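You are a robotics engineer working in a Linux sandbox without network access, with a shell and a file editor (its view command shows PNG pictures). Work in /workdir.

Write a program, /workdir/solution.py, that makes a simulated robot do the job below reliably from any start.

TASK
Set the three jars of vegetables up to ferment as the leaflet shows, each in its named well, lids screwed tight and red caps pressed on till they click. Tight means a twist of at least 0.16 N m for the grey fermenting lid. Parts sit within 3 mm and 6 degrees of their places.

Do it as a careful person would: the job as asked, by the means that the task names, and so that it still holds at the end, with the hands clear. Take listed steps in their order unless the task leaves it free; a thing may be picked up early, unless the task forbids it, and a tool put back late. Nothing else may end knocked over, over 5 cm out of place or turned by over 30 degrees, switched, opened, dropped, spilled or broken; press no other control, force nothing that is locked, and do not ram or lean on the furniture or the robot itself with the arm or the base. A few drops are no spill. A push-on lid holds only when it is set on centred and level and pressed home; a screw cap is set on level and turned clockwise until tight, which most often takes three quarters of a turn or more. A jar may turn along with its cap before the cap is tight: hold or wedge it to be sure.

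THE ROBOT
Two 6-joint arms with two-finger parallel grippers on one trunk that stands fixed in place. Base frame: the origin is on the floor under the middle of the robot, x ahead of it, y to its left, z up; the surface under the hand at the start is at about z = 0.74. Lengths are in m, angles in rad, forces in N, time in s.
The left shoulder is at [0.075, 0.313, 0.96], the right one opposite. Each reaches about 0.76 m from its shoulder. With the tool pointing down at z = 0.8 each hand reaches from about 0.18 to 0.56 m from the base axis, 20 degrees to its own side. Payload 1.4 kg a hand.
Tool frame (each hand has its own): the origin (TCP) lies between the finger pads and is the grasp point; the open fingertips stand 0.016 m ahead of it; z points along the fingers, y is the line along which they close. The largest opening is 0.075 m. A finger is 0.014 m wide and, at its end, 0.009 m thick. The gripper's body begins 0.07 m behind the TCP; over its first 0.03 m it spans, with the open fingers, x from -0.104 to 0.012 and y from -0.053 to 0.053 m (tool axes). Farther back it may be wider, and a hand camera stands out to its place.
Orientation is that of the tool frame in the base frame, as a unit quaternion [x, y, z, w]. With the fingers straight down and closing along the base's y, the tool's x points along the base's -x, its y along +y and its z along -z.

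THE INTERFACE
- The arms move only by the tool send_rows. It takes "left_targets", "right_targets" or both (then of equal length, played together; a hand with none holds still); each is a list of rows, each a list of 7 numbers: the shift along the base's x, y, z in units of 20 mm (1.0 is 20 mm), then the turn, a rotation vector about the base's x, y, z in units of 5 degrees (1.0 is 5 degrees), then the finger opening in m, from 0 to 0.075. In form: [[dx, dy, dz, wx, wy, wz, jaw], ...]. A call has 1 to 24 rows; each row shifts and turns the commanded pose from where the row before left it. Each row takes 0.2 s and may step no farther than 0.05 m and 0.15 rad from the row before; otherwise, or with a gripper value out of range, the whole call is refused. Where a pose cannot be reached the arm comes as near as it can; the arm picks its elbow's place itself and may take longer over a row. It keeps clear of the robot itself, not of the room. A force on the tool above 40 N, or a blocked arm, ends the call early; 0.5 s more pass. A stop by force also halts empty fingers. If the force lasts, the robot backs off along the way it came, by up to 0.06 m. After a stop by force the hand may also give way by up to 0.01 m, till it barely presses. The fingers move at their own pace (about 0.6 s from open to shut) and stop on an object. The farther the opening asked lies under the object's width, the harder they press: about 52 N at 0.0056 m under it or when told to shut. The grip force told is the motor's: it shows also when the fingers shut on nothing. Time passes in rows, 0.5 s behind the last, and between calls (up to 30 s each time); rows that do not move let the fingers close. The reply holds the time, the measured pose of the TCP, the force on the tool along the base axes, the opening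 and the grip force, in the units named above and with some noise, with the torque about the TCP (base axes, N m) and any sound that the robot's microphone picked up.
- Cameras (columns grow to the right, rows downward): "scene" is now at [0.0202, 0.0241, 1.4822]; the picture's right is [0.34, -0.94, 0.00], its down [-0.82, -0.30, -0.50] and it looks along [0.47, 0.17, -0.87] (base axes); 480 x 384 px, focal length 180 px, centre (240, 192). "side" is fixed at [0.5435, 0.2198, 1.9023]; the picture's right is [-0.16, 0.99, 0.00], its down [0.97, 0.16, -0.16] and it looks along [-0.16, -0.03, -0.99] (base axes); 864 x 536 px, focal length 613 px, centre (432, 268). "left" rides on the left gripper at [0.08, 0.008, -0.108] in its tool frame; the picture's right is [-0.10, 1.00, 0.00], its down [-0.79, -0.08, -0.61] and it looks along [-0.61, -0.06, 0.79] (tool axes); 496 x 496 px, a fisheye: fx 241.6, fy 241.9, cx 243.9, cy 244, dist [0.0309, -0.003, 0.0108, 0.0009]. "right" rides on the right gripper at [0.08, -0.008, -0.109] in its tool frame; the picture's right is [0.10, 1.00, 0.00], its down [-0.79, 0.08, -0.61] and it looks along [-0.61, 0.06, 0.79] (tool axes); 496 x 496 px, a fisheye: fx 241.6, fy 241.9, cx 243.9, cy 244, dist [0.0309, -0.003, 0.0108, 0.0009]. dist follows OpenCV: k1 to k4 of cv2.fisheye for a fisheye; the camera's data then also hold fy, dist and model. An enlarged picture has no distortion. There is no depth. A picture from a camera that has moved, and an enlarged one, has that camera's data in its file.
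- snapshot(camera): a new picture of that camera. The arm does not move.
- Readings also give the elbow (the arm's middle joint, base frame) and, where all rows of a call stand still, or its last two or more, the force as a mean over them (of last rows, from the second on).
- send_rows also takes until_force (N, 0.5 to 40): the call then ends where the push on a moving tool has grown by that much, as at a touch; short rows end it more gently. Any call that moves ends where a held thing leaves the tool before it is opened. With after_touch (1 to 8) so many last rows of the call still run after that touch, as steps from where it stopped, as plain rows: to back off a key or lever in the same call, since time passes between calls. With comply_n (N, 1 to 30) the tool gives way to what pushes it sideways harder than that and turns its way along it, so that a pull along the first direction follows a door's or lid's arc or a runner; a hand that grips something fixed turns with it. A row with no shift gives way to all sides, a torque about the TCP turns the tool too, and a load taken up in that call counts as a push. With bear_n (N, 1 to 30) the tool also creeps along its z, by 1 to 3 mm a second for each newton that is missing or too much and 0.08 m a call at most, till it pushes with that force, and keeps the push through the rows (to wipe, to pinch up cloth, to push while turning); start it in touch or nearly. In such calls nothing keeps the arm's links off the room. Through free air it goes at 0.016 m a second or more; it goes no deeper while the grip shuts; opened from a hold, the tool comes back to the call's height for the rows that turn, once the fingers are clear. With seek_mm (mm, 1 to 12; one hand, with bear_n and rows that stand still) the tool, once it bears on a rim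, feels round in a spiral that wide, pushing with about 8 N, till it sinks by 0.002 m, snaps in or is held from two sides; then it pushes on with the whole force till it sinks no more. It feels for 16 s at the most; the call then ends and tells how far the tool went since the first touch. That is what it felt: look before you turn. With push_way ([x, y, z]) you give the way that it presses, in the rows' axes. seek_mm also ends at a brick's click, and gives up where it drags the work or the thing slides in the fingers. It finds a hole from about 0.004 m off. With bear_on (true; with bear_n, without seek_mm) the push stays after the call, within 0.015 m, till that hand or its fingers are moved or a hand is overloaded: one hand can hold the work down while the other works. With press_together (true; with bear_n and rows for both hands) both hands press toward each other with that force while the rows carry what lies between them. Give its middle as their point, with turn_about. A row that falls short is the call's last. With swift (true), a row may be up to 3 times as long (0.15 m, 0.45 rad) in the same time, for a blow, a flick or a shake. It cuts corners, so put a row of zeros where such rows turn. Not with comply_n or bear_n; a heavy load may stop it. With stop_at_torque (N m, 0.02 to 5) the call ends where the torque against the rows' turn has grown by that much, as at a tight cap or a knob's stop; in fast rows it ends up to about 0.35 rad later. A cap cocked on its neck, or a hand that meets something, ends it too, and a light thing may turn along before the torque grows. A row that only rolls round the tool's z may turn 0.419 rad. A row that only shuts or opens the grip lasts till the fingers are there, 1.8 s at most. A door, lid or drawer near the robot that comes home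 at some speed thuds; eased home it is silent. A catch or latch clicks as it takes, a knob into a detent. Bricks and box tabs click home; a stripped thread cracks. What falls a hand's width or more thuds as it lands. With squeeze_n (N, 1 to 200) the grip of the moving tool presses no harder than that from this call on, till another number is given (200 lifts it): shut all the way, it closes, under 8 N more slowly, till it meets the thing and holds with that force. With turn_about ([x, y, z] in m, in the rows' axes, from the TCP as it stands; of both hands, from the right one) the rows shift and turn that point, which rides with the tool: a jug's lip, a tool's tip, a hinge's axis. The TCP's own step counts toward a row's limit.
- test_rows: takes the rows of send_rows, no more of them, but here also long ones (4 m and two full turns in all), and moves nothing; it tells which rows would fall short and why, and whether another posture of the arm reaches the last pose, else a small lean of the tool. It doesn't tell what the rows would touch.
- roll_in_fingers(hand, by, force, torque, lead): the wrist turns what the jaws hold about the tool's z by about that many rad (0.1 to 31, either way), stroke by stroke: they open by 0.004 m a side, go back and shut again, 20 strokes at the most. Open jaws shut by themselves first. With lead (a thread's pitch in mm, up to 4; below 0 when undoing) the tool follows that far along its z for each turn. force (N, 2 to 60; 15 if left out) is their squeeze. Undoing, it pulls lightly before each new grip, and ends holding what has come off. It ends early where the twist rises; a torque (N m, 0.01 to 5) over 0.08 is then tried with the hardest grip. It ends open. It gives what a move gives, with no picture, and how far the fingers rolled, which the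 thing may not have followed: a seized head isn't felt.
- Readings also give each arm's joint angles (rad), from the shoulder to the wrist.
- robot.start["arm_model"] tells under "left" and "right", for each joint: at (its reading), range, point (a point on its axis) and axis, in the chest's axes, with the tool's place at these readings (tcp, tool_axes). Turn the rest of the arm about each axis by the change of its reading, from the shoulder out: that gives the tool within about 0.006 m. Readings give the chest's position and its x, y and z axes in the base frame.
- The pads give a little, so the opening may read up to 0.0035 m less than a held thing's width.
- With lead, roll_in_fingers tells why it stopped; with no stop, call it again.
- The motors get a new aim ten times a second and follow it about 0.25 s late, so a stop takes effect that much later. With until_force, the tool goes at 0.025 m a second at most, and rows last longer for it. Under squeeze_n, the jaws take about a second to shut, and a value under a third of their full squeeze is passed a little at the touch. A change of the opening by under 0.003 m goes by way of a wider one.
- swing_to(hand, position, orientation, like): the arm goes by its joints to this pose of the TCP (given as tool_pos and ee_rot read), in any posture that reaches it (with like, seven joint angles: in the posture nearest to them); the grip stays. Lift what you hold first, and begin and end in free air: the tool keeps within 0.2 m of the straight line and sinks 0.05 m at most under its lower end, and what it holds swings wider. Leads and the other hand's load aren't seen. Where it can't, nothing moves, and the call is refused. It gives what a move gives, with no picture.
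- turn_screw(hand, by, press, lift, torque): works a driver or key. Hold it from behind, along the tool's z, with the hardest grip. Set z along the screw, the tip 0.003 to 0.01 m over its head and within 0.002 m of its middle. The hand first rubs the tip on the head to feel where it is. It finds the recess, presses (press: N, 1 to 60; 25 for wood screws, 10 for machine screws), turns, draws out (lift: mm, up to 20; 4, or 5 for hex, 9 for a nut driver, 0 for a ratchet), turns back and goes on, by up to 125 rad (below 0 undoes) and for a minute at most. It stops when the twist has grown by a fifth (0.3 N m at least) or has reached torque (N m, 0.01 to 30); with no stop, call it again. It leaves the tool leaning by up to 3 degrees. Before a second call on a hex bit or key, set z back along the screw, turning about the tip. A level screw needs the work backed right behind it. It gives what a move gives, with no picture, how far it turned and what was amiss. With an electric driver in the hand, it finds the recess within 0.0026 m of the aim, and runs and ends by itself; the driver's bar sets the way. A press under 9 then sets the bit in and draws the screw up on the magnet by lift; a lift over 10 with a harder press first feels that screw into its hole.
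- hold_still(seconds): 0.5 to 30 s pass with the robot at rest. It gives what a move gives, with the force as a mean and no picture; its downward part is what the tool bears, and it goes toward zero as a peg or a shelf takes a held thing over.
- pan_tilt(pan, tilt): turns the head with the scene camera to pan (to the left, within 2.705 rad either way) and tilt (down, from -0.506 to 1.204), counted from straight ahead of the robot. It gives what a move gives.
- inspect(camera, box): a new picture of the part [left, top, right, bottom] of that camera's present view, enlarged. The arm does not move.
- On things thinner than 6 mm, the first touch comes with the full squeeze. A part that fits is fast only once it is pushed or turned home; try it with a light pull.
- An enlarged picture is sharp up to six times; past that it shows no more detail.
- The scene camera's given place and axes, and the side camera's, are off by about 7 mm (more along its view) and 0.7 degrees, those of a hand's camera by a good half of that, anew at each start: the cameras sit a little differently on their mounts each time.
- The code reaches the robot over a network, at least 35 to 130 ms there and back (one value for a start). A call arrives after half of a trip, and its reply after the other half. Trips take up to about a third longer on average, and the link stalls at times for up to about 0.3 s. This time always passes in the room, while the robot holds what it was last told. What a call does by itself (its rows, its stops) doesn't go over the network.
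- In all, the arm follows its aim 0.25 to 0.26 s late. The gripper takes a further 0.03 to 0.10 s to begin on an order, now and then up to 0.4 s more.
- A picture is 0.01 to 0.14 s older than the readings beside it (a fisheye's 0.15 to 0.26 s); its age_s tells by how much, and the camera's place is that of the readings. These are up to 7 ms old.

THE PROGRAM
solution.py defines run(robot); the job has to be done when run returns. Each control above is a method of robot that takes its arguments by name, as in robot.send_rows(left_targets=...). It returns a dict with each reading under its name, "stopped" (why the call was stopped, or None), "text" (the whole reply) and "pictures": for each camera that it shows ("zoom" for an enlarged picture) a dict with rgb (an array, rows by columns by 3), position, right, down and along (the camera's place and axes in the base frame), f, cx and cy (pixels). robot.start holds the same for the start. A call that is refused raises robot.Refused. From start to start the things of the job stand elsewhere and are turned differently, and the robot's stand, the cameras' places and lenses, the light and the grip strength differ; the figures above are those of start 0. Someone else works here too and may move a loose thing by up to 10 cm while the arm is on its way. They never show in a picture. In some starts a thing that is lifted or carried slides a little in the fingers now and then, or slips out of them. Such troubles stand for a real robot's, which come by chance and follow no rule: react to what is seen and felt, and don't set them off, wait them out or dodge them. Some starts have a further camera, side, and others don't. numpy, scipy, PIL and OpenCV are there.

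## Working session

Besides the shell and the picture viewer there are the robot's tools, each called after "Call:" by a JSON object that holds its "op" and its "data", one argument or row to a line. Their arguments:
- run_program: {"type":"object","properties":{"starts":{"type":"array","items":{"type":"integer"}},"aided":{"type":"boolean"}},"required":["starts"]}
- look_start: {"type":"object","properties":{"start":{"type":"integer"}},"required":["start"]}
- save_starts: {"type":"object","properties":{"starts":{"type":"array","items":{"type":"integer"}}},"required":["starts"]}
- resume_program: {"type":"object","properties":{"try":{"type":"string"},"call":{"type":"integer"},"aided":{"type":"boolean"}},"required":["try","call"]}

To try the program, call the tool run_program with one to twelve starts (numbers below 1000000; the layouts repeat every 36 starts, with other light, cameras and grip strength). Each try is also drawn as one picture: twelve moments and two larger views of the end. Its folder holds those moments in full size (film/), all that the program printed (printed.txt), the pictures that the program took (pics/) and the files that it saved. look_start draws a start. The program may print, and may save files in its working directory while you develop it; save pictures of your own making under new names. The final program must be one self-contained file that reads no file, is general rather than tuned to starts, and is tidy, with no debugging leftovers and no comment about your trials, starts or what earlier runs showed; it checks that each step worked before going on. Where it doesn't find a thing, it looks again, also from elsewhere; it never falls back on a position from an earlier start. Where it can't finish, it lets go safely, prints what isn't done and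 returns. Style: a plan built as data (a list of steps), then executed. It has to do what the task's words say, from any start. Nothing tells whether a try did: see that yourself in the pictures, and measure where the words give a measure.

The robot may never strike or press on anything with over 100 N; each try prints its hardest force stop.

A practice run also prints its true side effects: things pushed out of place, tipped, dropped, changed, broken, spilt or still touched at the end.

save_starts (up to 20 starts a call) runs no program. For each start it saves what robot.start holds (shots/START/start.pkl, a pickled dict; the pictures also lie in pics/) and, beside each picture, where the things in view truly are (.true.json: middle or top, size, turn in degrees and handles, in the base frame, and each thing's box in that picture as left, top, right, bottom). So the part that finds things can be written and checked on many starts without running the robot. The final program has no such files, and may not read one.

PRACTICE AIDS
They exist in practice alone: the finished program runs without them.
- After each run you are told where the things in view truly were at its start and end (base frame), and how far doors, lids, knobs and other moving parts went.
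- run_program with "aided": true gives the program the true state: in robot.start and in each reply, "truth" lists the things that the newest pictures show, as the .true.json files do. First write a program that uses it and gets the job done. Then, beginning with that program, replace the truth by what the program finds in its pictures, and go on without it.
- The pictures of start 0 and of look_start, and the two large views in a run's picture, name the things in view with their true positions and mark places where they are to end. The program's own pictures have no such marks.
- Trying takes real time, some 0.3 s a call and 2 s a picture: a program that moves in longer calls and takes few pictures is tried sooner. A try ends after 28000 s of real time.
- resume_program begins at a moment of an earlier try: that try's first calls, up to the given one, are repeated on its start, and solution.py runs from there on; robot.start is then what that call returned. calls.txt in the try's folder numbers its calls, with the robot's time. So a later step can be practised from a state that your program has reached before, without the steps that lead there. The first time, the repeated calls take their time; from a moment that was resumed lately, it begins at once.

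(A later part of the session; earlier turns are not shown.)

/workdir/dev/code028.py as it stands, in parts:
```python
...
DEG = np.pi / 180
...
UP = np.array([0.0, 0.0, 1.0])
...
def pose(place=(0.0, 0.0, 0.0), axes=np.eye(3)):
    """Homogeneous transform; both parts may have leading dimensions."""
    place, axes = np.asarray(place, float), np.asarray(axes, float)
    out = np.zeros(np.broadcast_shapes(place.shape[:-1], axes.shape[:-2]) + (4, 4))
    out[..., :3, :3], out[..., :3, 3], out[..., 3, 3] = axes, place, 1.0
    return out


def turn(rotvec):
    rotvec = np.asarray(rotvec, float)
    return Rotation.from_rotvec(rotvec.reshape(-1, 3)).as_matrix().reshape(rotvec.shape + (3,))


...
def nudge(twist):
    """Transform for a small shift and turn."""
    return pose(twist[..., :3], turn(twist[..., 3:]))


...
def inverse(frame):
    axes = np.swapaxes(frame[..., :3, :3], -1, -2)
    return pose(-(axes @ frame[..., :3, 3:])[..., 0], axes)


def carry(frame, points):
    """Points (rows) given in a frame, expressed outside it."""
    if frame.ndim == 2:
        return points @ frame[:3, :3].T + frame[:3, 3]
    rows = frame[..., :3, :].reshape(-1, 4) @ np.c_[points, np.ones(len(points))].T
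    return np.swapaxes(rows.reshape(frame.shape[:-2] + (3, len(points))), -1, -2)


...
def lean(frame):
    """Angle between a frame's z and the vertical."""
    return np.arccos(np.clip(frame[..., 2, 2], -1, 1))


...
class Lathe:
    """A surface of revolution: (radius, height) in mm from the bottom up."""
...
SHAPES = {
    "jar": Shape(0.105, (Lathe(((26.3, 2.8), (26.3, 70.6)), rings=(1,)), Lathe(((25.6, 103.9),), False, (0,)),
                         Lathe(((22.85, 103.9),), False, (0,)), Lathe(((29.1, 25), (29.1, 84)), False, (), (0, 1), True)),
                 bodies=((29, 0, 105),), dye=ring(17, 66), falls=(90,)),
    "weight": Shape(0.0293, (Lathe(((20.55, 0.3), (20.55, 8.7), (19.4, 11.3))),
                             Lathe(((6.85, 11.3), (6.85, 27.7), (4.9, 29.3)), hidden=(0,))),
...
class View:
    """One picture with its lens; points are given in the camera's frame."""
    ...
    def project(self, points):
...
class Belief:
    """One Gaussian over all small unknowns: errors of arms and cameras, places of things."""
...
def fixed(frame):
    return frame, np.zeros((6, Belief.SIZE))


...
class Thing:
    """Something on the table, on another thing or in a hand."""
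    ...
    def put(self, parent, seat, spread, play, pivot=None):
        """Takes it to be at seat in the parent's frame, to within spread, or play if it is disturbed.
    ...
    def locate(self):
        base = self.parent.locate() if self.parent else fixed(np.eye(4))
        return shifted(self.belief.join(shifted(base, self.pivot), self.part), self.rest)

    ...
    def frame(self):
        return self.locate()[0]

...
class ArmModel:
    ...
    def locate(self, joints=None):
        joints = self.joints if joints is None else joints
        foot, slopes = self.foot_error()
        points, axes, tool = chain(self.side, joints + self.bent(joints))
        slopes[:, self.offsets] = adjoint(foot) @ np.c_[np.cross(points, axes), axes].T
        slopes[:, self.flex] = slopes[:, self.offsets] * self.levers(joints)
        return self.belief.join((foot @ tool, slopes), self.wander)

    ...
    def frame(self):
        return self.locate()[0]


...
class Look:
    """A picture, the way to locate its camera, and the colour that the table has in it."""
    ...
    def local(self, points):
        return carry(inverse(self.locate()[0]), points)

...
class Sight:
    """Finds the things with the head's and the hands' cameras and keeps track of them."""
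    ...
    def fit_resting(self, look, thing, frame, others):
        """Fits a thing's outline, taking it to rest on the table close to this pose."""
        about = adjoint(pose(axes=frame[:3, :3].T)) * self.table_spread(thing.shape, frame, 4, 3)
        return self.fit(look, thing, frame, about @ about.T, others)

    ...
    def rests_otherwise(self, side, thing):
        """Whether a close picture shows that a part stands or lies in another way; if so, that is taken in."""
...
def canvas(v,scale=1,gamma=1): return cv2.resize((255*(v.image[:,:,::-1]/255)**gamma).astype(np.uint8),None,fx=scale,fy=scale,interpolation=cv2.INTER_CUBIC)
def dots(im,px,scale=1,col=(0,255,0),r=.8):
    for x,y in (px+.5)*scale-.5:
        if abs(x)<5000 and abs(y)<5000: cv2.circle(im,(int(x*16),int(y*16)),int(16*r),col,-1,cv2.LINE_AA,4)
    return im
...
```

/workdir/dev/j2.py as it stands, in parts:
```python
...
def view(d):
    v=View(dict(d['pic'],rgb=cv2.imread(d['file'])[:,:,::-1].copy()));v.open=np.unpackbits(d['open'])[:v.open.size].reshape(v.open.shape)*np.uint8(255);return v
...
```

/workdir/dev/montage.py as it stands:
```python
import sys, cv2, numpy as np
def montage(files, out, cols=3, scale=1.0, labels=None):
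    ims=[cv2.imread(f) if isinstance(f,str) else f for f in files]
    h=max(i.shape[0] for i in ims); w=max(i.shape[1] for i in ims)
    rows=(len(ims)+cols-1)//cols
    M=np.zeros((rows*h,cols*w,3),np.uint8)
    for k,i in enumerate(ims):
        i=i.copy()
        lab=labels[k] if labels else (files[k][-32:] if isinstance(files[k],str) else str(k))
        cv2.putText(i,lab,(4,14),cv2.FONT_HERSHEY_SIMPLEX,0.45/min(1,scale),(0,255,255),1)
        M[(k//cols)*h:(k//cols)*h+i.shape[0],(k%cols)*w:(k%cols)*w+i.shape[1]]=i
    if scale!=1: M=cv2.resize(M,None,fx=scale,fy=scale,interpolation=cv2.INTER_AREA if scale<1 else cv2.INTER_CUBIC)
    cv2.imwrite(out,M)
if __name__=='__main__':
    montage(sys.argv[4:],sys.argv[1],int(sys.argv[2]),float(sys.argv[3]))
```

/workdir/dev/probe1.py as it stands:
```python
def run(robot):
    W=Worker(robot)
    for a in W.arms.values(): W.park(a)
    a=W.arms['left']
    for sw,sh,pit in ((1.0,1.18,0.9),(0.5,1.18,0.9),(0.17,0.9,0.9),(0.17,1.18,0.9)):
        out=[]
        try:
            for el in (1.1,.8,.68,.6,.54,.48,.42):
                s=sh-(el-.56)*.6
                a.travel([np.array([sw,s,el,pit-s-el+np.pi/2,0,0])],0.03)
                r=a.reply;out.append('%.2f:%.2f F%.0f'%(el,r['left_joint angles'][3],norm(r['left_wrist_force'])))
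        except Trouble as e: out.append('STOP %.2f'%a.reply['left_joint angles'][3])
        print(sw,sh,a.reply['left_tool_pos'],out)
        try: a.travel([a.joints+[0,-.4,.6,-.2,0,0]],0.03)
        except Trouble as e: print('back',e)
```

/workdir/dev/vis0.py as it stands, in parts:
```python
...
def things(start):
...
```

```bash
cd /workdir/dev && cat > g2.py <<'E'
import rp,sys
from rp import *
rp.LOG=open(os.devnull,'w')
AX={('028_start12','jar'):(-.7,-.7,0),('028_start2','jar'):(.7,-.7,0),('028_start5','jar'):(-1,0,0),('028_start1','float'):(-.7,.7,0),('028_start16','float'):(0,1,0),('028_start5','airlock'):(0,-1,0)}
def load(f):
    d=pickle.load(open(f,'rb'));v=View(d['pic']);v.open=d['open'];S=Sight.__new__(Sight);B=S.belief=Belief();S.table=d['table'];S.mirages=[];S.things=[]
    for k,c,F in d['others']+[(d['kind'],d['colour'],d['frame'])]:
        t=Thing(B,k,c);t.put(None,F,np.zeros(6),np.zeros(6));S.things.append(t)
    look=Look(v,lambda:fixed(d['cam']),d['tone']);S.close_look=lambda *a:look;S.adopt=lambda *a:None;S.robot=types.SimpleNamespace(n=0,truth=None)
    x=d['truth'];key=f.split('/')[-1].rsplit('_',1)[0],d['kind']
    ax=None if not x else np.array([0,0,1.]) if x['tilt']<10 else np.array([0,0,-1.]) if x['tilt']>170 else np.array(AX.get(key,d['frame'][:3,2]))
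    return S,t,look,ax
if __name__=='__main__':
  for f in sorted(glob.glob('rests/'+sys.argv[1]+'*')):
    S,t,look,ax=load(f)
    if ax is None or len(sys.argv)>2 and t.kind not in sys.argv[2:]: continue
    o=[];m=S.fit_resting
    def fr(look,t,F,others):
        x=m(look,t,F,others);n=len(x.points);d=norm(look.locate()[0][:3,3]-F[:3,3])/.2;o.append((F[:3,2]@ax>.9,n*x.share*d,n*(1-x.share)*d,lean(F)/DEG));return x
    S.fit_resting=fr;was=t.frame[:3,2]@ax>.9;r=S.rests_otherwise('left',t);s=''
    for lam in(1,.5,.25):
        g=max([e[1]-lam*e[2] for e in o if e[0]],default=-999);b=max([(e[1]-lam*e[2],e[3]) for e in o if not e[0]],default=(-999,0));s+=f' | {g:.0f} {b[0]:.0f}@{b[1]:.0f}'+(' XX' if b[0]>g else ' ~' if b[0]>.9*g else '')
    print(f[6:-4],t.kind,'%.0f'%(np.arccos(ax[2])/DEG),'ok' if was else 'wrong','->','ok' if t.frame[:3,2]@ax>.9 else 'WRONG',s)
E
cat > g3.py <<'E'
from g2 import *
for f,ax in(('028_start1_377',(0,0,-1)),('028_start1_335',None)):
    S,t,look,_=load(f'rests/{f}.pkl');mid=pose(.015*UP)
    F=t.frame@mid@pose(axes=turn([np.pi,0,0] if ax else np.pi*t.frame[2,:3]))@inverse(mid);o=[]
    for r in np.arange(6,7.6,.15):
      for z in(0,):
        t.shape=replace(SHAPES['float'],lathes=(SHAPES['float'].lathes[0],Lathe(((r,z),),False,(0,))));x=S.fit_resting(look,t,F,[]);o.append('%.2f:%.2f'%(r,x.share))
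    print(f,*o)
    t.shape=SHAPES['float'];x=S.fit_resting(look,t,F,[]);cv2.imwrite(f'/tmp/{f}.png',dots(canvas(look.view,2),look.view.project(look.local(carry(F@nudge(x.twist),x.points))),2)[250:800,250:800])
E
python g3.py; python montage.py m.png 2 0.8 /tmp/028_start1_377.png /tmp/028_start1_335.png
```

```text
028_start1_377 6.00:0.63 6.15:0.58 6.30:0.64 6.45:0.68 6.60:0.71 6.75:0.70 6.90:0.63 7.05:0.59 7.20:0.79 7.35:0.80 7.50:0.83
028_start1_335 6.00:0.62 6.15:0.63 6.30:0.64 6.45:0.59 6.60:0.58 6.75:0.56 6.90:0.55 7.05:0.67 7.20:0.66 7.35:0.72 7.50:0.76
```

View /workdir/dev/m.png

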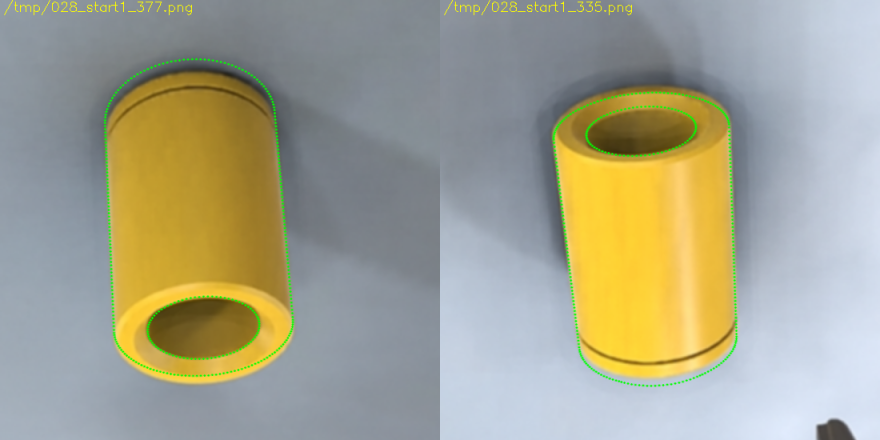

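```bash
cd /workdir/dev; wc -l src/*.py; cat src/00_geometry.py src/10_shapes.py
```

```text
   163 src/00_geometry.py
   206 src/10_shapes.py
   154 src/20_view.py
   172 src/30_belief.py
   512 src/40_sight.py
   166 src/50_arm.py
   371 src/60_planner.py
   559 src/70_job.py
  2303 total
"""Sets three jars of vegetables up to ferment: jars, weights, lids, airlocks, floats, caps.

Things are found by fitting their outlines to the pictures. One Kalman filter holds their poses
together with the errors of the arms and of the cameras' mounts, so that each look serves both.
The job itself is the list of steps from make_plan(), which run() carries out.
"""
import copy
import itertools
from dataclasses import dataclass, replace

import cv2
import numpy as np
from numpy.linalg import norm
from scipy.spatial.transform import Rotation

MM = 1e-3
DEG = np.pi / 180
TABLE_Z, TABLE_SIZE = 0.74, np.array([0.55, 1.17])
UP = np.array([0.0, 0.0, 1.0])


class Trouble(Exception):
    """A step did not go as it should; the text says what was seen or felt."""


class Moved(Trouble):
    """Something is not where it was, but its new place is known."""


class Hindered(Trouble):
    """The arm could not do as it should, and had better try another way."""


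# ---------------------------------------------------------------------------- geometry

def unit(v):
    return v / (norm(v, axis=-1, keepdims=True) + 1e-12)


def pose(place=(0.0, 0.0, 0.0), axes=np.eye(3)):
    """Homogeneous transform; both parts may have leading dimensions."""
    place, axes = np.asarray(place, float), np.asarray(axes, float)
    out = np.zeros(np.broadcast_shapes(place.shape[:-1], axes.shape[:-2]) + (4, 4))
    out[..., :3, :3], out[..., :3, 3], out[..., 3, 3] = axes, place, 1.0
    return out


def turn(rotvec):
    rotvec = np.asarray(rotvec, float)
    return Rotation.from_rotvec(rotvec.reshape(-1, 3)).as_matrix().reshape(rotvec.shape + (3,))


def rotvec_of(axes):
    return Rotation.from_matrix(axes).as_rotvec()


def nudge(twist):
    """Transform for a small shift and turn."""
    return pose(twist[..., :3], turn(twist[..., 3:]))


def spin(angle):
    return pose(axes=turn(np.asarray(angle, float)[..., None] * UP))


def inverse(frame):
    axes = np.swapaxes(frame[..., :3, :3], -1, -2)
    return pose(-(axes @ frame[..., :3, 3:])[..., 0], axes)


def carry(frame, points):
    """Points (rows) given in a frame, expressed outside it."""
    if frame.ndim == 2:
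        return points @ frame[:3, :3].T + frame[:3, 3]
    rows = frame[..., :3, :].reshape(-1, 4) @ np.c_[points, np.ones(len(points))].T
    return np.swapaxes(rows.reshape(frame.shape[:-2] + (3, len(points))), -1, -2)


def adjoint(frame):
    """Matrix that expresses a twist given in a frame outside it."""
    axes = frame[:3, :3]
    return np.block([[axes, np.cross(frame[:3, 3], axes.T).T], [np.zeros((3, 3)), axes]])


def lean(frame):
    """Angle between a frame's z and the vertical."""
    return np.arccos(np.clip(frame[..., 2, 2], -1, 1))


def raised(frame, height):
    return pose(np.asarray(height, float)[..., None] * UP) @ frame


def grid(*ranges):
    return np.stack(np.meshgrid(*ranges, indexing="ij"), -1).reshape(-1, len(ranges))


def span(half, step):
    count = int(np.ceil(half / step))
    return np.arange(-count, count + 1) * step


def pointing(heading, tilt):
    """Tool axes with the fingers leaning by tilt from straight down toward heading."""
    lean_axes = turn(np.asarray(tilt, float)[..., None] * np.array([0.0, -1.0, 0.0]))
    return spin(heading)[..., :3, :3] @ lean_axes @ np.diag([-1.0, 1.0, -1.0])


# ---------------------------------------------------------------------------- kinematics

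UPPER_ARM, FOREARM, FOREARM_BEND = 0.264, np.hypot(0.245, 0.06), np.arctan2(0.06, 0.245)
SHOULDER_OUT, WRIST_LINK = 0.02, 0.074
WRIST_IN_TOOL = np.array([-0.0439, 0.0, -0.1663])
ARM_FOOT = {"left": np.array([0.06, 0.3, 0.96]), "right": np.array([0.06, -0.3, 0.96])}
# Joints as used here: swing, shoulder, elbow, wrist pitch, wrist yaw, roll, alike for both arms.
JOINT_LOW = np.array([-2.5, -1.5, FOREARM_BEND + 0.39, -1.5, -1.35, -2.02])
JOINT_HIGH = np.array([2.5, 2.02, 2.9, 1.5, 1.35, 2.02])
JOINT_SPARE = np.array([0.08, 0.036, 0.08, 0.036, 0.18, 0.036])    # how far these limits may be overstepped


def chain(side, joints):
    """A point on each joint's axis, those axes and the tool's pose."""
    swing, shoulder, elbow, bend, yaw, roll = np.moveaxis(joints[..., None], -2, 0)
    out = np.concatenate([np.cos(swing), np.sin(swing), 0 * swing], -1)
    across = np.cross(UP, out)
    fore, pitch = shoulder + elbow - FOREARM_BEND, shoulder + elbow + bend - np.pi / 2
    link = np.cos(pitch) * out - np.sin(pitch) * UP
    back = -np.sin(pitch) * out - np.cos(pitch) * UP
    z = np.cos(yaw) * link + np.sin(yaw) * across
    x = np.cos(roll) * back + np.sin(roll) * np.cross(z, back)
    steps = [ARM_FOOT[side] + 0 * out, SHOULDER_OUT * out,
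             UPPER_ARM * (np.sin(shoulder) * out + np.cos(shoulder) * UP),
             FOREARM * (np.sin(fore) * out + np.cos(fore) * UP), WRIST_LINK * link, 0 * out]
    points = np.cumsum(np.stack(steps, -2), -2)
    axes = np.stack([UP + 0 * out, across, across, across, -back, z], -2)
    tool = np.stack([x, np.cross(z, x), z], -1)
    return points, axes, pose(points[..., 5, :] - tool @ WRIST_IN_TOOL, tool)


def solve_joints(side, tool):
    """Joints for a tool pose; the elbow is straight where the pose is too far."""
    x, z = tool[..., :3, 0], tool[..., :3, 2]
    wrist = tool[..., :3, 3] + tool[..., :3, :3] @ WRIST_IN_TOOL - ARM_FOOT[side]
    swing = np.arctan2(wrist[..., 1], wrist[..., 0])
    out = np.stack([np.cos(swing), np.sin(swing), 0 * swing], -1)
    pitch = np.arctan2(-z[..., 2], (z * out).sum(-1))
    yaw = np.arcsin(np.clip((z * np.cross(UP, out)).sum(-1), -1, 1))
    ahead = (wrist * out).sum(-1) - SHOULDER_OUT - WRIST_LINK * np.cos(pitch)
    above = wrist[..., 2] + WRIST_LINK * np.sin(pitch)
    fold = np.arccos(np.clip((ahead ** 2 + above ** 2 - UPPER_ARM ** 2 - FOREARM ** 2)
                             / (2 * UPPER_ARM * FOREARM), -1, 1))
    shoulder = np.arctan2(ahead, above) - np.arctan2(FOREARM * np.sin(fold), UPPER_ARM + FOREARM * np.cos(fold))
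    elbow = fold + FOREARM_BEND
    back = -np.sin(pitch)[..., None] * out - np.cos(pitch)[..., None] * UP
    roll = np.arctan2((x * np.cross(z, back)).sum(-1), (x * back).sum(-1))
    return np.stack([swing, shoulder, elbow, pitch - shoulder - elbow + np.pi / 2, yaw, roll], -1)


def joint_room(joints):
    """Angle left to the nearest joint limit; negative beyond it."""
    return np.minimum(joints - JOINT_LOW, JOINT_HIGH - joints).min(-1)


# ---------------------------------------------------------------------------- shapes

@dataclass
class Lathe:
    """A surface of revolution: (radius, height) in mm from the bottom up."""
    profile: tuple
    solid: bool = True
    rings: tuple = ()     # corners whose whole circle shows
    hidden: tuple = ()    # corners whose circle does not show
    faint: bool = False   # shows only in close pictures or from the side


@dataclass
class Shape:
    height: float
    lathes: tuple = ()
    prism: tuple = ()     # length along y and the cross-section's corners (x, z), in mm
    bodies: tuple = ()    # cylinders (radius, bottom, top) in mm that fill the thing out
    dye: tuple = ()       # points in mm that show its colour
    falls: tuple = ()     # degrees by which it may lean once it has fallen


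def ring(radius, height, count=12):
    return tuple((radius * np.cos(a), radius * np.sin(a), height) for a in np.arange(count) * 2 * np.pi / count)


def block(length, width, height):
    return length, ((-width / 2, 0), (width / 2, 0), (width / 2, height), (-width / 2, height))


SHAPES = {
    "jar": Shape(0.105, (Lathe(((26.3, 2.8), (26.3, 70.6)), rings=(1,)), Lathe(((25.6, 103.9),), False, (0,)),
                         Lathe(((22.85, 103.9),), False, (0,)), Lathe(((29.1, 25), (29.1, 84)), False, (), (0, 1), True)),
                 bodies=((29, 0, 105),), dye=ring(17, 66), falls=(90,)),
    "weight": Shape(0.0293, (Lathe(((20.55, 0.3), (20.55, 8.7), (19.4, 11.3))),
                             Lathe(((6.85, 11.3), (6.85, 27.7), (4.9, 29.3)), hidden=(0,))),
                    bodies=((20.6, 0, 11), (7, 11, 29.3)), dye=ring(15, 6), falls=(127, 180)),
    "lid": Shape(0.0278, (Lathe(((29.7, 0), (29.7, 15.2))), Lathe(((11, 15.5), (11, 26.7), (10.1, 27.8))),
                          Lathe(((6.2, 27.8),), False, (0,)), Lathe(((26, 0),), False, (0,))),
                 bodies=((30, 0, 15.5), (11, 15.5, 28)), dye=ring(25, 8), falls=(90, 148, 180)),
    "airlock": Shape(0.068, (Lathe(((17, 18.5), (17, 68)), False, (1,)), Lathe(((15.1, 68),), False, (0,)),
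                             Lathe(((15.1, 18.9),), False, (0,)), Lathe(((3.95, 19.4), (3.95, 50.5), (2.6, 51.8))),
                             Lathe(((2.3, 0), (4, 5), (4, 15)), False, (), (1, 2), True)),
                     bodies=((4, 0, 18), (17, 18, 68)), falls=(90, 180)),
    "float": Shape(0.03, (Lathe(((10.4, 0), (10.4, 29), (9.3, 29.9))), Lathe(((6.5, 0),), False, (0,))),
                   bodies=((10.5, 0, 30),), dye=ring(6, 18), falls=(90, 180)),
    "cap": Shape(0.012, (Lathe(((20.4, 0), (20.4, 11.4), (19.3, 12))), Lathe(((17.6, 0),), False, (0,))),
                 bodies=((20.5, 0, 12),), dye=ring(14, 7), falls=(90, 180)),
    "well": Shape(0.0177, (Lathe(((30.4, 17.7),), False, (0,)),)),
    "stand": Shape(0.028, prism=block(300, 92, 27.7),
                   dye=tuple(itertools.product((-34, 34), (-138, -50, 50, 138), (27.7,)))),
    "rack": Shape(0.017, prism=block(200, 50, 17), dye=tuple(itertools.product((-15, 15), (-88, -30, 30, 88), (17,)))),
    "leaflet": Shape(0.265, prism=(420, ((0, 0), (120, 0), (144, 265))),
                     dye=tuple((144 * up, y, 265 * up) for up in (0.05, 0.3, 0.58, 0.85) for y in (-195, -75, 75, 195))),
}
WELL_FLOOR, WELL_PITCH = 0.010, 0.1
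VEGETABLES = ("kraut", "beet", "carrot")
# Colours against the table's: log red/green, log blue/green and log brightness.
COLOURS = {
    "kraut": (0.05, -0.6, 0.12), "beet": (0.68, 0.08, -0.9), "carrot": (0.66, -0.76, -0.25),
    "weight": (0.34, -0.3, -0.44), "lid": (0.07, -0.04, -0.62), "float": (0.28, -1.16, 0.15),
    "cap": (1.16, -0.2, -0.8), "stand": (0.43, -0.51, -0.12), "rack": (0.14, -0.2, 0.36), "leaflet": (0.15, -0.2, 0.25),
}


def lathe_outline(lathe, eye, step):
    """Points and tangents of a lathe's outline as seen from eye."""
    profile = np.array(lathe.profile, float) * MM
    facing, away = np.arctan2(eye[1], eye[0]), max(np.hypot(eye[0], eye[1]), 1e-6)
    rises = np.diff(profile, axis=0)
    grazing = np.arccos(np.clip((profile[:-1, 0] + rises[:, 0] * (eye[2] - profile[:-1, 1]) / rises[:, 1]) / away, -1, 1))
    seen = [np.pi * (eye[2] < profile[0, 1]), *grazing, np.pi * (eye[2] > profile[-1, 1])]
    for corner, (radius, height) in enumerate(profile):
        low, high = sorted(seen[corner:corner + 2])
        low *= corner not in lathe.rings
        count = int((high - low) * radius / min(step, radius / 4) + 0.5) * (corner not in lathe.hidden)
        arc = low + (high - low) * (np.arange(count) + 0.5) / max(count, 1)
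        arc = facing + np.r_[arc, -arc]
        yield np.c_[radius * np.cos(arc), radius * np.sin(arc), height + 0 * arc, -np.sin(arc), np.cos(arc), 0 * arc]
    for start, rise, angle in zip(profile, rises, grazing):
        count = int(norm(rise) / step) * (0 < angle < np.pi)
        line = start + rise * (np.arange(count)[:, None] + 0.5) / max(count, 1)
        for way in (facing - angle, facing + angle):
            plane = np.array([[np.cos(way), np.sin(way), 0], [0, 0, 1]])
            yield np.c_[line @ plane, np.tile(unit(rise) @ plane, (count, 1))]


def line_outline(start, end, step):
    count = max(int(norm(end - start) / step), 1)
    points = start + (end - start) * (np.arange(count)[:, None] + 0.5) / count
    return np.c_[points, np.tile(unit(end - start), (count, 1))]


def prism_faces(prism):
    """Outward normals and offsets of a prism's faces: the long ones, then the two ends."""
    section = np.insert(np.array(prism[1], float) * MM, 1, 0, axis=1)
    normals = unit(np.cross([0, 1, 0], np.roll(section, -1, 0) - section))
    offsets = np.r_[(normals * section).sum(1), [prism[0] * MM / 2] * 2]
    return section, np.r_[normals, [[0, -1, 0], [0, 1, 0]]], offsets


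def prism_outline(prism, eye, step):
    section, normals, offsets = prism_faces(prism)
    shows = normals @ eye > offsets
    ends = normals[-2:] * offsets[-1]
    for face, (corner, following) in enumerate(zip(section, np.roll(section, -1, 0))):
        if shows[face] or shows[(face - 1) % len(section)]:
            yield line_outline(corner + ends[0], corner + ends[1], step)
        for end, end_shows in zip(ends, shows[-2:]):
            if shows[face] or end_shows:
                yield line_outline(corner + end, following + end, step)


def behind_cylinder(points, eye, radius, bottom, top):
    ray = eye - points
    a = (ray[:, :2] ** 2).sum(1) + 1e-12
    b = (points[:, :2] * ray[:, :2]).sum(1)
    square = b * b - a * ((points[:, :2] ** 2).sum(1) - radius ** 2)
    root = np.sqrt(np.maximum(square, 0))
    cuts = (np.array([[bottom], [top]]) - points[:, 2]) / (ray[:, 2] + 1e-12)
    enter = np.maximum(np.maximum((-b - root) / a, cuts.min(0)), 0)
    return (square > 0) & (enter < np.minimum(np.minimum((root - b) / a, cuts.max(0)), 1))


def behind_prism(points, eye, prism):
    _, normals, offsets = prism_faces(prism)
    rate = (eye - points) @ normals.T + 1e-12
    cuts = (offsets - points @ normals.T) / rate
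    return np.where(rate < 0, cuts, 0).max(1).clip(0) < np.where(rate > 0, cuts, 1).min(1).clip(None, 1)


def outline(shape, eye, step):
    """Rows of point and tangent on all edges that a shape shows to eye, in its own frame."""
    if shape.prism:
        return np.concatenate(list(prism_outline(shape.prism, eye, 3 * step)))
    parts, plain = [], step < 1.8 * MM or eye[2] < 0.5 * norm(eye[:2])
    for lathe in (lathe for lathe in shape.lathes if plain or not lathe.faint):
        rows = np.concatenate(list(lathe_outline(lathe, eye, step)))
        for other in shape.lathes:
            if other.solid and other is not lathe:
                (radius, bottom), top = other.profile[0], other.profile[-1][1]
                rows = rows[~behind_cylinder(rows[:, :3], eye, (radius - 0.3) * MM, (bottom + 0.3) * MM, (top - 0.3) * MM)]
        parts.append(rows)
    return np.concatenate(parts)


def hidden_by(shape, points, eye):
    """Which points a shape hides from eye, all in its frame."""
    points = points + 1.5 * MM * unit(eye - points)
    if shape.prism:
        return behind_prism(points, eye, shape.prism)
    hidden = np.zeros(len(points), bool)
    for lathe in shape.lathes:
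        if lathe.solid:
            (radius, bottom), top = lathe.profile[0], lathe.profile[-1][1]
            hidden |= behind_cylinder(points, eye, (radius + 0.7) * MM, bottom * MM, (top + 0.7) * MM)
    return hidden


def hull_of(shape):
    """Corners of a hull round a shape."""
    if shape.prism:
        return np.array([(x, y, z) for x, z in shape.prism[1] for y in (-shape.prism[0] / 2, shape.prism[0] / 2)]) * MM
    return np.array([point for radius, *heights in shape.bodies for z in heights for point in ring(radius, z)]).reshape(-1, 3) * MM


def stances(shape, angles, count=24):
    """Poses of a part that rests over the origin, leaning by each of these degrees toward all sides."""
    found = []
    for angle in angles:
        tipped = pose(axes=turn([0, angle * DEG, 0])) @ pose(-shape.height / 2 * UP)
        resting = raised(tipped, -carry(tipped, hull_of(shape))[:, 2].min())
        found += list(spin(np.arange(count if angle % 180 else 1) * 2 * np.pi / count) @ resting)
    return found


def shape_distance(shape, points):
    """Signed distance from points in a shape's frame to it."""
    if shape.prism:
        _, normals, offsets = prism_faces(shape.prism)
        over = points @ normals.T - offsets
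        return np.where(over.max(-1) > 0, norm(over.clip(0), axis=-1), over.max(-1))
    radial, height = np.hypot(points[..., 0], points[..., 1]), points[..., 2]
    nearest = np.full(radial.shape, np.inf)
    for radius, bottom, top in np.array(shape.bodies).reshape(-1, 3) * MM:
        out, over = radial - radius, np.maximum(bottom - height, height - top)
        nearest = np.minimum(nearest, np.hypot(out.clip(0), over.clip(0)) + np.maximum(out, over).clip(None, 0))
    return nearest


# The gripper in its tool frame, in mm; a finger's y counts from its inner face.
FINGER_EDGES = (((6, 0, 16), (-6, 0, 16), (-30, 0.8, -10.4)), ((6, 3, 16), (6, 7.65, -10.6), (6, 12.8, -23)))
FINGER_HULL = ((7, -1, 17), (-7, -1, 17), (7, 4.5, 17), (-32, -1, -10), (-106, -1, -48), (8, -1, -60),
               (7, 11, -10), (8, 33, -42), (8, 33, -60))
PALM_HULL = tuple(itertools.product((-105, 14), (-62, 62), (-50, -125)))


def on_finger(corners, opening, way):
    return (np.array(corners) * MM + [0, opening / 2, 0]) * [1, way, 1]


def finger_outline(opening):
    lines = [on_finger(edge, opening, way) for edge in FINGER_EDGES for way in (-1, 1)]
    return np.concatenate([line_outline(start, end, 0.7 * MM)[1:-1] for line in lines for start, end in zip(line, line[1:])])
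```

```bash
cd /workdir/dev; cat src/20_view.py src/30_belief.py
```

```text
# ---------------------------------------------------------------------------- pictures

def sample(image, pixels):
    """An image's values at pixels (..., 2), which may lie between and outside its own."""
    flat = pixels.reshape(-1, 2).astype(np.float32)
    padded = np.pad(flat, ((0, -len(flat) % 1024 + 1024 * (len(flat) == 0)), (0, 0))).reshape(-1, 1024, 2)
    values = cv2.remap(image, padded, None, cv2.INTER_LINEAR, borderMode=cv2.BORDER_REPLICATE)
    return values.reshape((-1,) + image.shape[2:])[:len(flat)].reshape(pixels.shape[:-1] + image.shape[2:])


class View:
    """One picture with its lens; points are given in the camera's frame."""

    def __init__(self, picture):
        self.focal = np.array([picture["f"], picture.get("fy", picture["f"])], float)
        self.centre = np.array([picture["cx"], picture["cy"]], float) - 0.5
        self.fisheye = picture["dist"] if picture.get("model") == "fisheye" else None
        axes = np.array([picture["right"], picture["down"], picture["along"]], float).T
        self.told = pose(picture["position"], turn(rotvec_of(axes)))
        self.image = cv2.GaussianBlur(np.asarray(picture["rgb"], np.float32), (0, 0), 0.7)
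        self.size = np.array(self.image.shape[1::-1])
        self.open = np.zeros(self.image.shape[:2], np.uint8)
        self.open[4:-4, 4:-4] = 255
        if self.fisheye is not None:
            self.open &= cv2.circle(0 * self.open, tuple(int(c) for c in self.centre), int(1.08 * self.focal[0]), 255, -1)
        light = np.log(self.image + 6)
        self.tone = np.dstack([light[..., 0] - light[..., 1], light[..., 2] - light[..., 1], light[..., 1]])
        across, down = (cv2.Sobel(self.image, -1, *way) / 8 for way in ((1, 0), (0, 1)))
        xx, xy, yy = (across * across).sum(2), (across * down).sum(2), (down * down).sum(2)
        self.grain = max(float(np.percentile(np.sqrt(xx + yy), 25)), 0.5)
        self.lines = np.dstack([xx - yy, 2 * xy]) / (xx + yy + (3 * self.grain) ** 2)[..., None]
        self.blurred = {}

    def project(self, points):
        x, y, z = points[..., 0], points[..., 1], points[..., 2]
        if self.fisheye is None:
            scale = 1 / np.maximum(z, 1e-3)
        else:
            radius = np.sqrt(x * x + y * y) + 1e-12
            angle = np.arctan2(radius, z)
            scale = angle * np.polyval([*self.fisheye[::-1], 1], angle * angle) / radius
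        return np.stack([x * scale * self.focal[0] + self.centre[0], y * scale * self.focal[1] + self.centre[1]], -1)

    def rays(self, pixels):
        """Lines of sight of a picture without distortion."""
        flat = (pixels - self.centre) / self.focal
        return np.concatenate([flat, np.ones(flat.shape[:-1] + (1,))], -1)

    def shows(self, points):
        return (sample(self.open, self.project(points)) > 250) & (points[..., 2] > 0.02)

    def silhouette(self, corners):
        """Mask of what the hull of these corners takes up in the picture."""
        pairs = np.array(list(itertools.combinations(corners, 2)))
        points = np.linspace(pairs[:, 0], pairs[:, 1], 9).reshape(-1, 3)
        pixels = self.project(points[points[:, 2] > 0.01]).clip(-3000, 3000).round().astype(np.int32)
        mask = np.zeros_like(self.open)
        return cv2.fillConvexPoly(mask, cv2.convexHull(pixels), 1) > 0 if len(pixels) else mask > 0

    def only(self, mask):
        """A copy that has no lines outside the mask."""
        rest = copy.copy(self)
        rest.lines, rest.blurred = self.lines * cv2.erode(mask.astype(np.uint8), np.ones((5, 5)))[..., None], {}
        return rest

    def trace(self, frames, rows):
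        """Where outline rows fall for these poses in the camera's frame: points, pixels, normals."""
        points = carry(frames, rows[:, :3])
        pixels = self.project(points)
        x, y = np.moveaxis(self.project(carry(frames, rows[:, :3] + 1e-4 * rows[:, 3:])) - pixels, -1, 0)
        length = np.sqrt(x * x + y * y) + 1e-12
        return points, pixels, np.stack([-y / length, x / length], -1)

    def flow(self, frame, points):
        """How the pixels of a frame's points move with a twist of that frame: (n, 2, 6)."""
        seen = carry(frame, points)
        pixels = self.project(seen)
        shift = np.stack([self.project(seen + 1e-6 * axis) - pixels for axis in frame[:3, :3].T], -1) / 1e-6
        return np.concatenate([shift, np.cross(points[:, None], shift)], -1)

    def support(self, pixels, normals, blur):
        """How well lines of the picture run along these points, from -1 to 1."""
        blur = round(float(blur), 1)
        if blur not in self.blurred:
            self.blurred[blur] = cv2.GaussianBlur(self.lines, (0, 0), blur)
        lines = sample(self.blurred[blur], pixels)
        x, y = normals[..., 0], normals[..., 1]
        return lines[..., 0] * (x * x - y * y) + lines[..., 1] * 2 * x * y

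    def edges(self, pixels, normals, reach):
        """Offset along each normal to the likeliest edge near by, and the trust in it."""
        steps = span(1.5 * reach + 1.5, 0.5)
        aside = normals[:, None, None, ::-1] * [-1, 1] * np.array([-1, 0, 1])[:, None]
        probes = pixels[:, None, None] + steps[:, None, None] * normals[:, None, None] + aside
        strip = sample(self.image, probes)
        slope = norm((strip[:, 2:] - strip[:, :-2]).mean(2), axis=2)
        before, here, after, steps = slope[:, :-2], slope[:, 1:-1], slope[:, 2:], steps[2:-2]
        square = (here ** 2 - 0.7 * ((strip[:, 2:-2, 2] - strip[:, 2:-2, 0]) ** 2).sum(2)).clip(0)
        merit = square ** 0.25 * np.exp(-0.5 * (steps / reach) ** 2) * (here >= before) * (here > after)
        best = np.arange(len(pixels)), merit.argmax(1)
        between = (before - after)[best] / ((before - 2 * here + after)[best] - 1e-9)
        strength = square[best] * (merit[best] > 0)
        return steps[best[1]] + 0.25 * between.clip(-1, 1), strength / (strength + (3 * self.grain) ** 2)


def fit_outline(view, frame, draw, twist, prior, reaches):
    """Twist of a frame that lays its outline on the picture's edges.

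    draw(frame) gives the outline's rows. Returns the twist, what the picture alone tells of
    it (an information matrix and vector), the share of the outline that fits, and its points.
    """
    firmness = np.linalg.inv(prior + 1e-12 * np.eye(6))
    for reach in reaches:
        moved = frame @ nudge(twist)
        rows = draw(moved)
        if len(rows) < 10:
            return twist, np.zeros((6, 6)), np.zeros(6), 0.0, rows[:, :3]
        _, pixels, normals = view.trace(moved, rows)
        offsets, trust = view.edges(pixels, normals, reach)
        slopes = np.einsum("ni,nij->nj", normals, view.flow(moved, rows[:, :3]))
        offsets = offsets + slopes @ twist
        for _ in range(4):
            misses = offsets - slopes @ twist
            weights = trust / (1 + (misses / (0.5 * reach + 0.3)) ** 2) ** 2 / (0.5 * reach + 0.3) ** 2
            information, pull = slopes.T @ (weights[:, None] * slopes), slopes.T @ (weights * offsets)
            twist = np.linalg.solve(information + firmness, pull)
    return twist, information, pull, float((trust * (abs(misses) < 1.1)).mean()), rows[:, :3]


def search_outline(view, frame, rows, prior):
    """The twist, among those that the prior allows, whose outline the picture supports best."""
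    rows = rows[::max(len(rows) // 120, 1)]
    flow = view.flow(frame, rows[:, :3]).reshape(-1, 6)
    root = np.linalg.cholesky(prior + 1e-12 * np.eye(6))
    _, pixels_per_sigma, ways = np.linalg.svd(flow @ root / np.sqrt(len(rows)), full_matrices=False)
    _, pixels, normals = view.trace(frame, rows)
    best, halves = np.zeros(4), 3.5 * pixels_per_sigma[:4]
    ways = root @ ways[:4].T / pixels_per_sigma[:4]
    while halves.max() > 2.5:
        step = 1.5
        while np.prod(2 * np.ceil(halves / step) * (halves > step) + 1) > 5000:
            step *= 1.2
        tries = best + grid(*[span(half * (half > step), step) for half in halves])
        if halves.max() > 20:
            _, moved, turned = view.trace(frame @ nudge(tries @ ways.T), rows)
        else:
            _, pixels, turned = view.trace(frame @ nudge(ways @ best), rows)
            moved = pixels + ((tries - best) @ ways.T @ flow.T).reshape(len(tries), -1, 2)
        score = view.support(moved, turned, 0.6 * step).mean(1)
        best = tries[(score * np.exp(-0.015 * ((tries / pixels_per_sigma[:4]) ** 2).sum(1))).argmax()]
        halves = np.minimum(halves, 1.5 * step)
    return ways @ best


# ---------------------------------------------------------------------------- what is known

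class Belief:
    """One Gaussian over all small unknowns: errors of arms and cameras, places of things."""

    SIZE = 320

    def __init__(self):
        self.mean, self.cov, self.used = np.zeros(self.SIZE), np.zeros((self.SIZE, self.SIZE)), 0

    def add(self, spread):
        part = slice(self.used, self.used + len(spread))
        self.used = part.stop
        self.loosen(part, spread, keep=0.0)
        return part

    def loosen(self, part, spread, keep=1.0):
        """Keeps a share of what is known of a part, and adds this spread to it."""
        self.mean[part] *= keep
        self.cov[part] *= keep
        self.cov[:, part] *= keep
        self.cov[part, part] += np.diag(np.square(spread))

    def spread(self, slopes):
        return slopes @ self.cov @ slopes.T

    def absorb(self, slopes, information, pull):
        """Takes in a measurement of slopes @ error, given as an information matrix and vector."""
        shared = self.cov @ slopes.T
        gain = shared @ np.linalg.inv(np.eye(len(pull)) + information @ slopes @ shared)
        self.mean += gain @ pull
        self.cov -= gain @ information @ shared.T
        self.cov = (self.cov + self.cov.T) / 2

    def join(self, located, part):
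        """Appends a part's small shift and turn to a (pose, slopes) pair."""
        frame, slopes = located[0] @ nudge(self.mean[part]), located[1].copy()
        slopes[:, part] += adjoint(frame)
        return frame, slopes


def fixed(frame):
    return frame, np.zeros((6, Belief.SIZE))


def shifted(located, frame):
    return located[0] @ frame, located[1]


def relative(located, base):
    """Pose of one frame in another, and the slopes of its twist in its own axes."""
    return inverse(base[0]) @ located[0], adjoint(inverse(located[0])) @ (located[1] - base[1])


def spreads(across, up, tilt, twirl=0.0):
    """Spread of a pose, from mm and degrees."""
    return np.array([across * MM, across * MM, up * MM, tilt * DEG, tilt * DEG, twirl * DEG])


class Thing:
    """Something on the table, on another thing or in a hand."""

    def __init__(self, belief, kind, colour=None):
        self.belief, self.kind, self.colour, self.shape = belief, kind, colour or kind, SHAPES[kind]
        self.part = belief.add(np.zeros(6))
        self.parent, self.pivot, self.rest = None, np.eye(4), np.eye(4)
        self.known, self.home, self.play = False, False, np.zeros(6)
        self.last_seen, self.match, self.strayed = np.zeros(3), 1.0, False

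    def put(self, parent, seat, spread, play, pivot=None):
        """Takes it to be at seat in the parent's frame, to within spread, or play if it is disturbed.

        Both are about pivot, in that frame's axes.
        """
        self.parent, self.known, self.home, self.play = parent, True, False, play
        self.pivot = pose(seat[:3, 3] if pivot is None else pivot)
        self.rest = inverse(self.pivot) @ seat
        self.belief.loosen(self.part, spread, keep=0.0)

    def locate(self):
        base = self.parent.locate() if self.parent else fixed(np.eye(4))
        return shifted(self.belief.join(shifted(base, self.pivot), self.part), self.rest)

    @property
    def frame(self):
        return self.locate()[0]

    @property
    def middle(self):
        return (self.frame @ [0, 0, self.shape.height / 2, 1])[:3]

    def is_known(self):
        return self.known and (not isinstance(self.parent, Thing) or self.parent.is_known())

    def in_hand(self):
        return isinstance(self.parent, ArmModel)

    def is_loose(self):
        return self.known and self.parent is None and not self.shape.prism


class ArmModel:
    """Where a hand and its camera truly are, given the motors' readings."""

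    WANDER = spreads(1.2, 1.2, 0.25, 0.25)
    USUAL_LEVERS = np.array([0.0, 0.42, 0.26, 0.03, 0.0, 0.0])

    def __init__(self, belief, side, start):
        self.belief, self.side = belief, side
        self.offsets = belief.add(np.full(6, 0.045))
        self.flex = belief.add([0.0, 0.04, 0.06, 0.06, 0.06, 0.0])
        self.foot = belief.add(spreads(8, 8, 0.6))
        self.wander = belief.add(self.WANDER)
        self.mount = belief.add(spreads(4, 9, 0.4, 0.4))
        self.camera_in_tool = inverse(self.read_tool(start)) @ View(start["pictures"][side]).told
        self.joints = solve_joints(side, self.read_tool(start))
        self.opening = start[side + "_grip_width"]

    def read_tool(self, reply):
        axes = Rotation.from_quat(reply[self.side + "_ee_rot"]).as_matrix()
        return pose(reply[self.side + "_tool_pos"], axes)

    def follow(self, told_tool):
        """Takes a new reading; what the model leaves out changes with the way gone."""
        joints = solve_joints(self.side, told_tool)
        keep = np.exp(-norm(joints - self.joints))
        self.belief.loosen(self.wander, self.WANDER * np.sqrt(1 - keep ** 2), keep)
        self.joints = joints

    def levers(self, joints):
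        """The lever of the hand's weight about each joint, less the usual one."""
        points, axes, tool = chain(self.side, joints)
        mass = (tool @ [-0.04, 0, -0.1, 1])[..., None, :3]
        return (axes * np.cross(UP, mass - points)).sum(-1) - self.USUAL_LEVERS

    def bent(self, joints):
        return self.belief.mean[self.offsets] + self.belief.mean[self.flex] * self.levers(joints)

    def foot_error(self):
        foot = pose(ARM_FOOT[self.side])
        return shifted(self.belief.join(fixed(foot), self.foot), inverse(foot))

    def links_at(self, joints):
        """True joint points and tool pose for these readings."""
        foot = self.foot_error()[0]
        points, _, tool = chain(self.side, joints + self.bent(joints))
        return carry(foot, points), foot @ tool @ nudge(self.belief.mean[self.wander])

    def joints_for(self, tool):
        """Readings at which the tool truly has this pose."""
        plain = inverse(self.foot_error()[0]) @ tool @ inverse(nudge(self.belief.mean[self.wander]))
        true = solve_joints(self.side, plain)
        joints = true - self.bent(true - self.bent(true - self.belief.mean[self.offsets]))
        joints[..., 2] = np.where(true[..., 2] < FOREARM_BEND + 0.1, 0.0, joints[..., 2])
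        return joints

    def locate(self, joints=None):
        joints = self.joints if joints is None else joints
        foot, slopes = self.foot_error()
        points, axes, tool = chain(self.side, joints + self.bent(joints))
        slopes[:, self.offsets] = adjoint(foot) @ np.c_[np.cross(points, axes), axes].T
        slopes[:, self.flex] = slopes[:, self.offsets] * self.levers(joints)
        return self.belief.join((foot @ tool, slopes), self.wander)

    def locate_camera(self):
        return self.belief.join(shifted(self.locate(), self.camera_in_tool), self.mount)

    @property
    def frame(self):
        return self.locate()[0]
```

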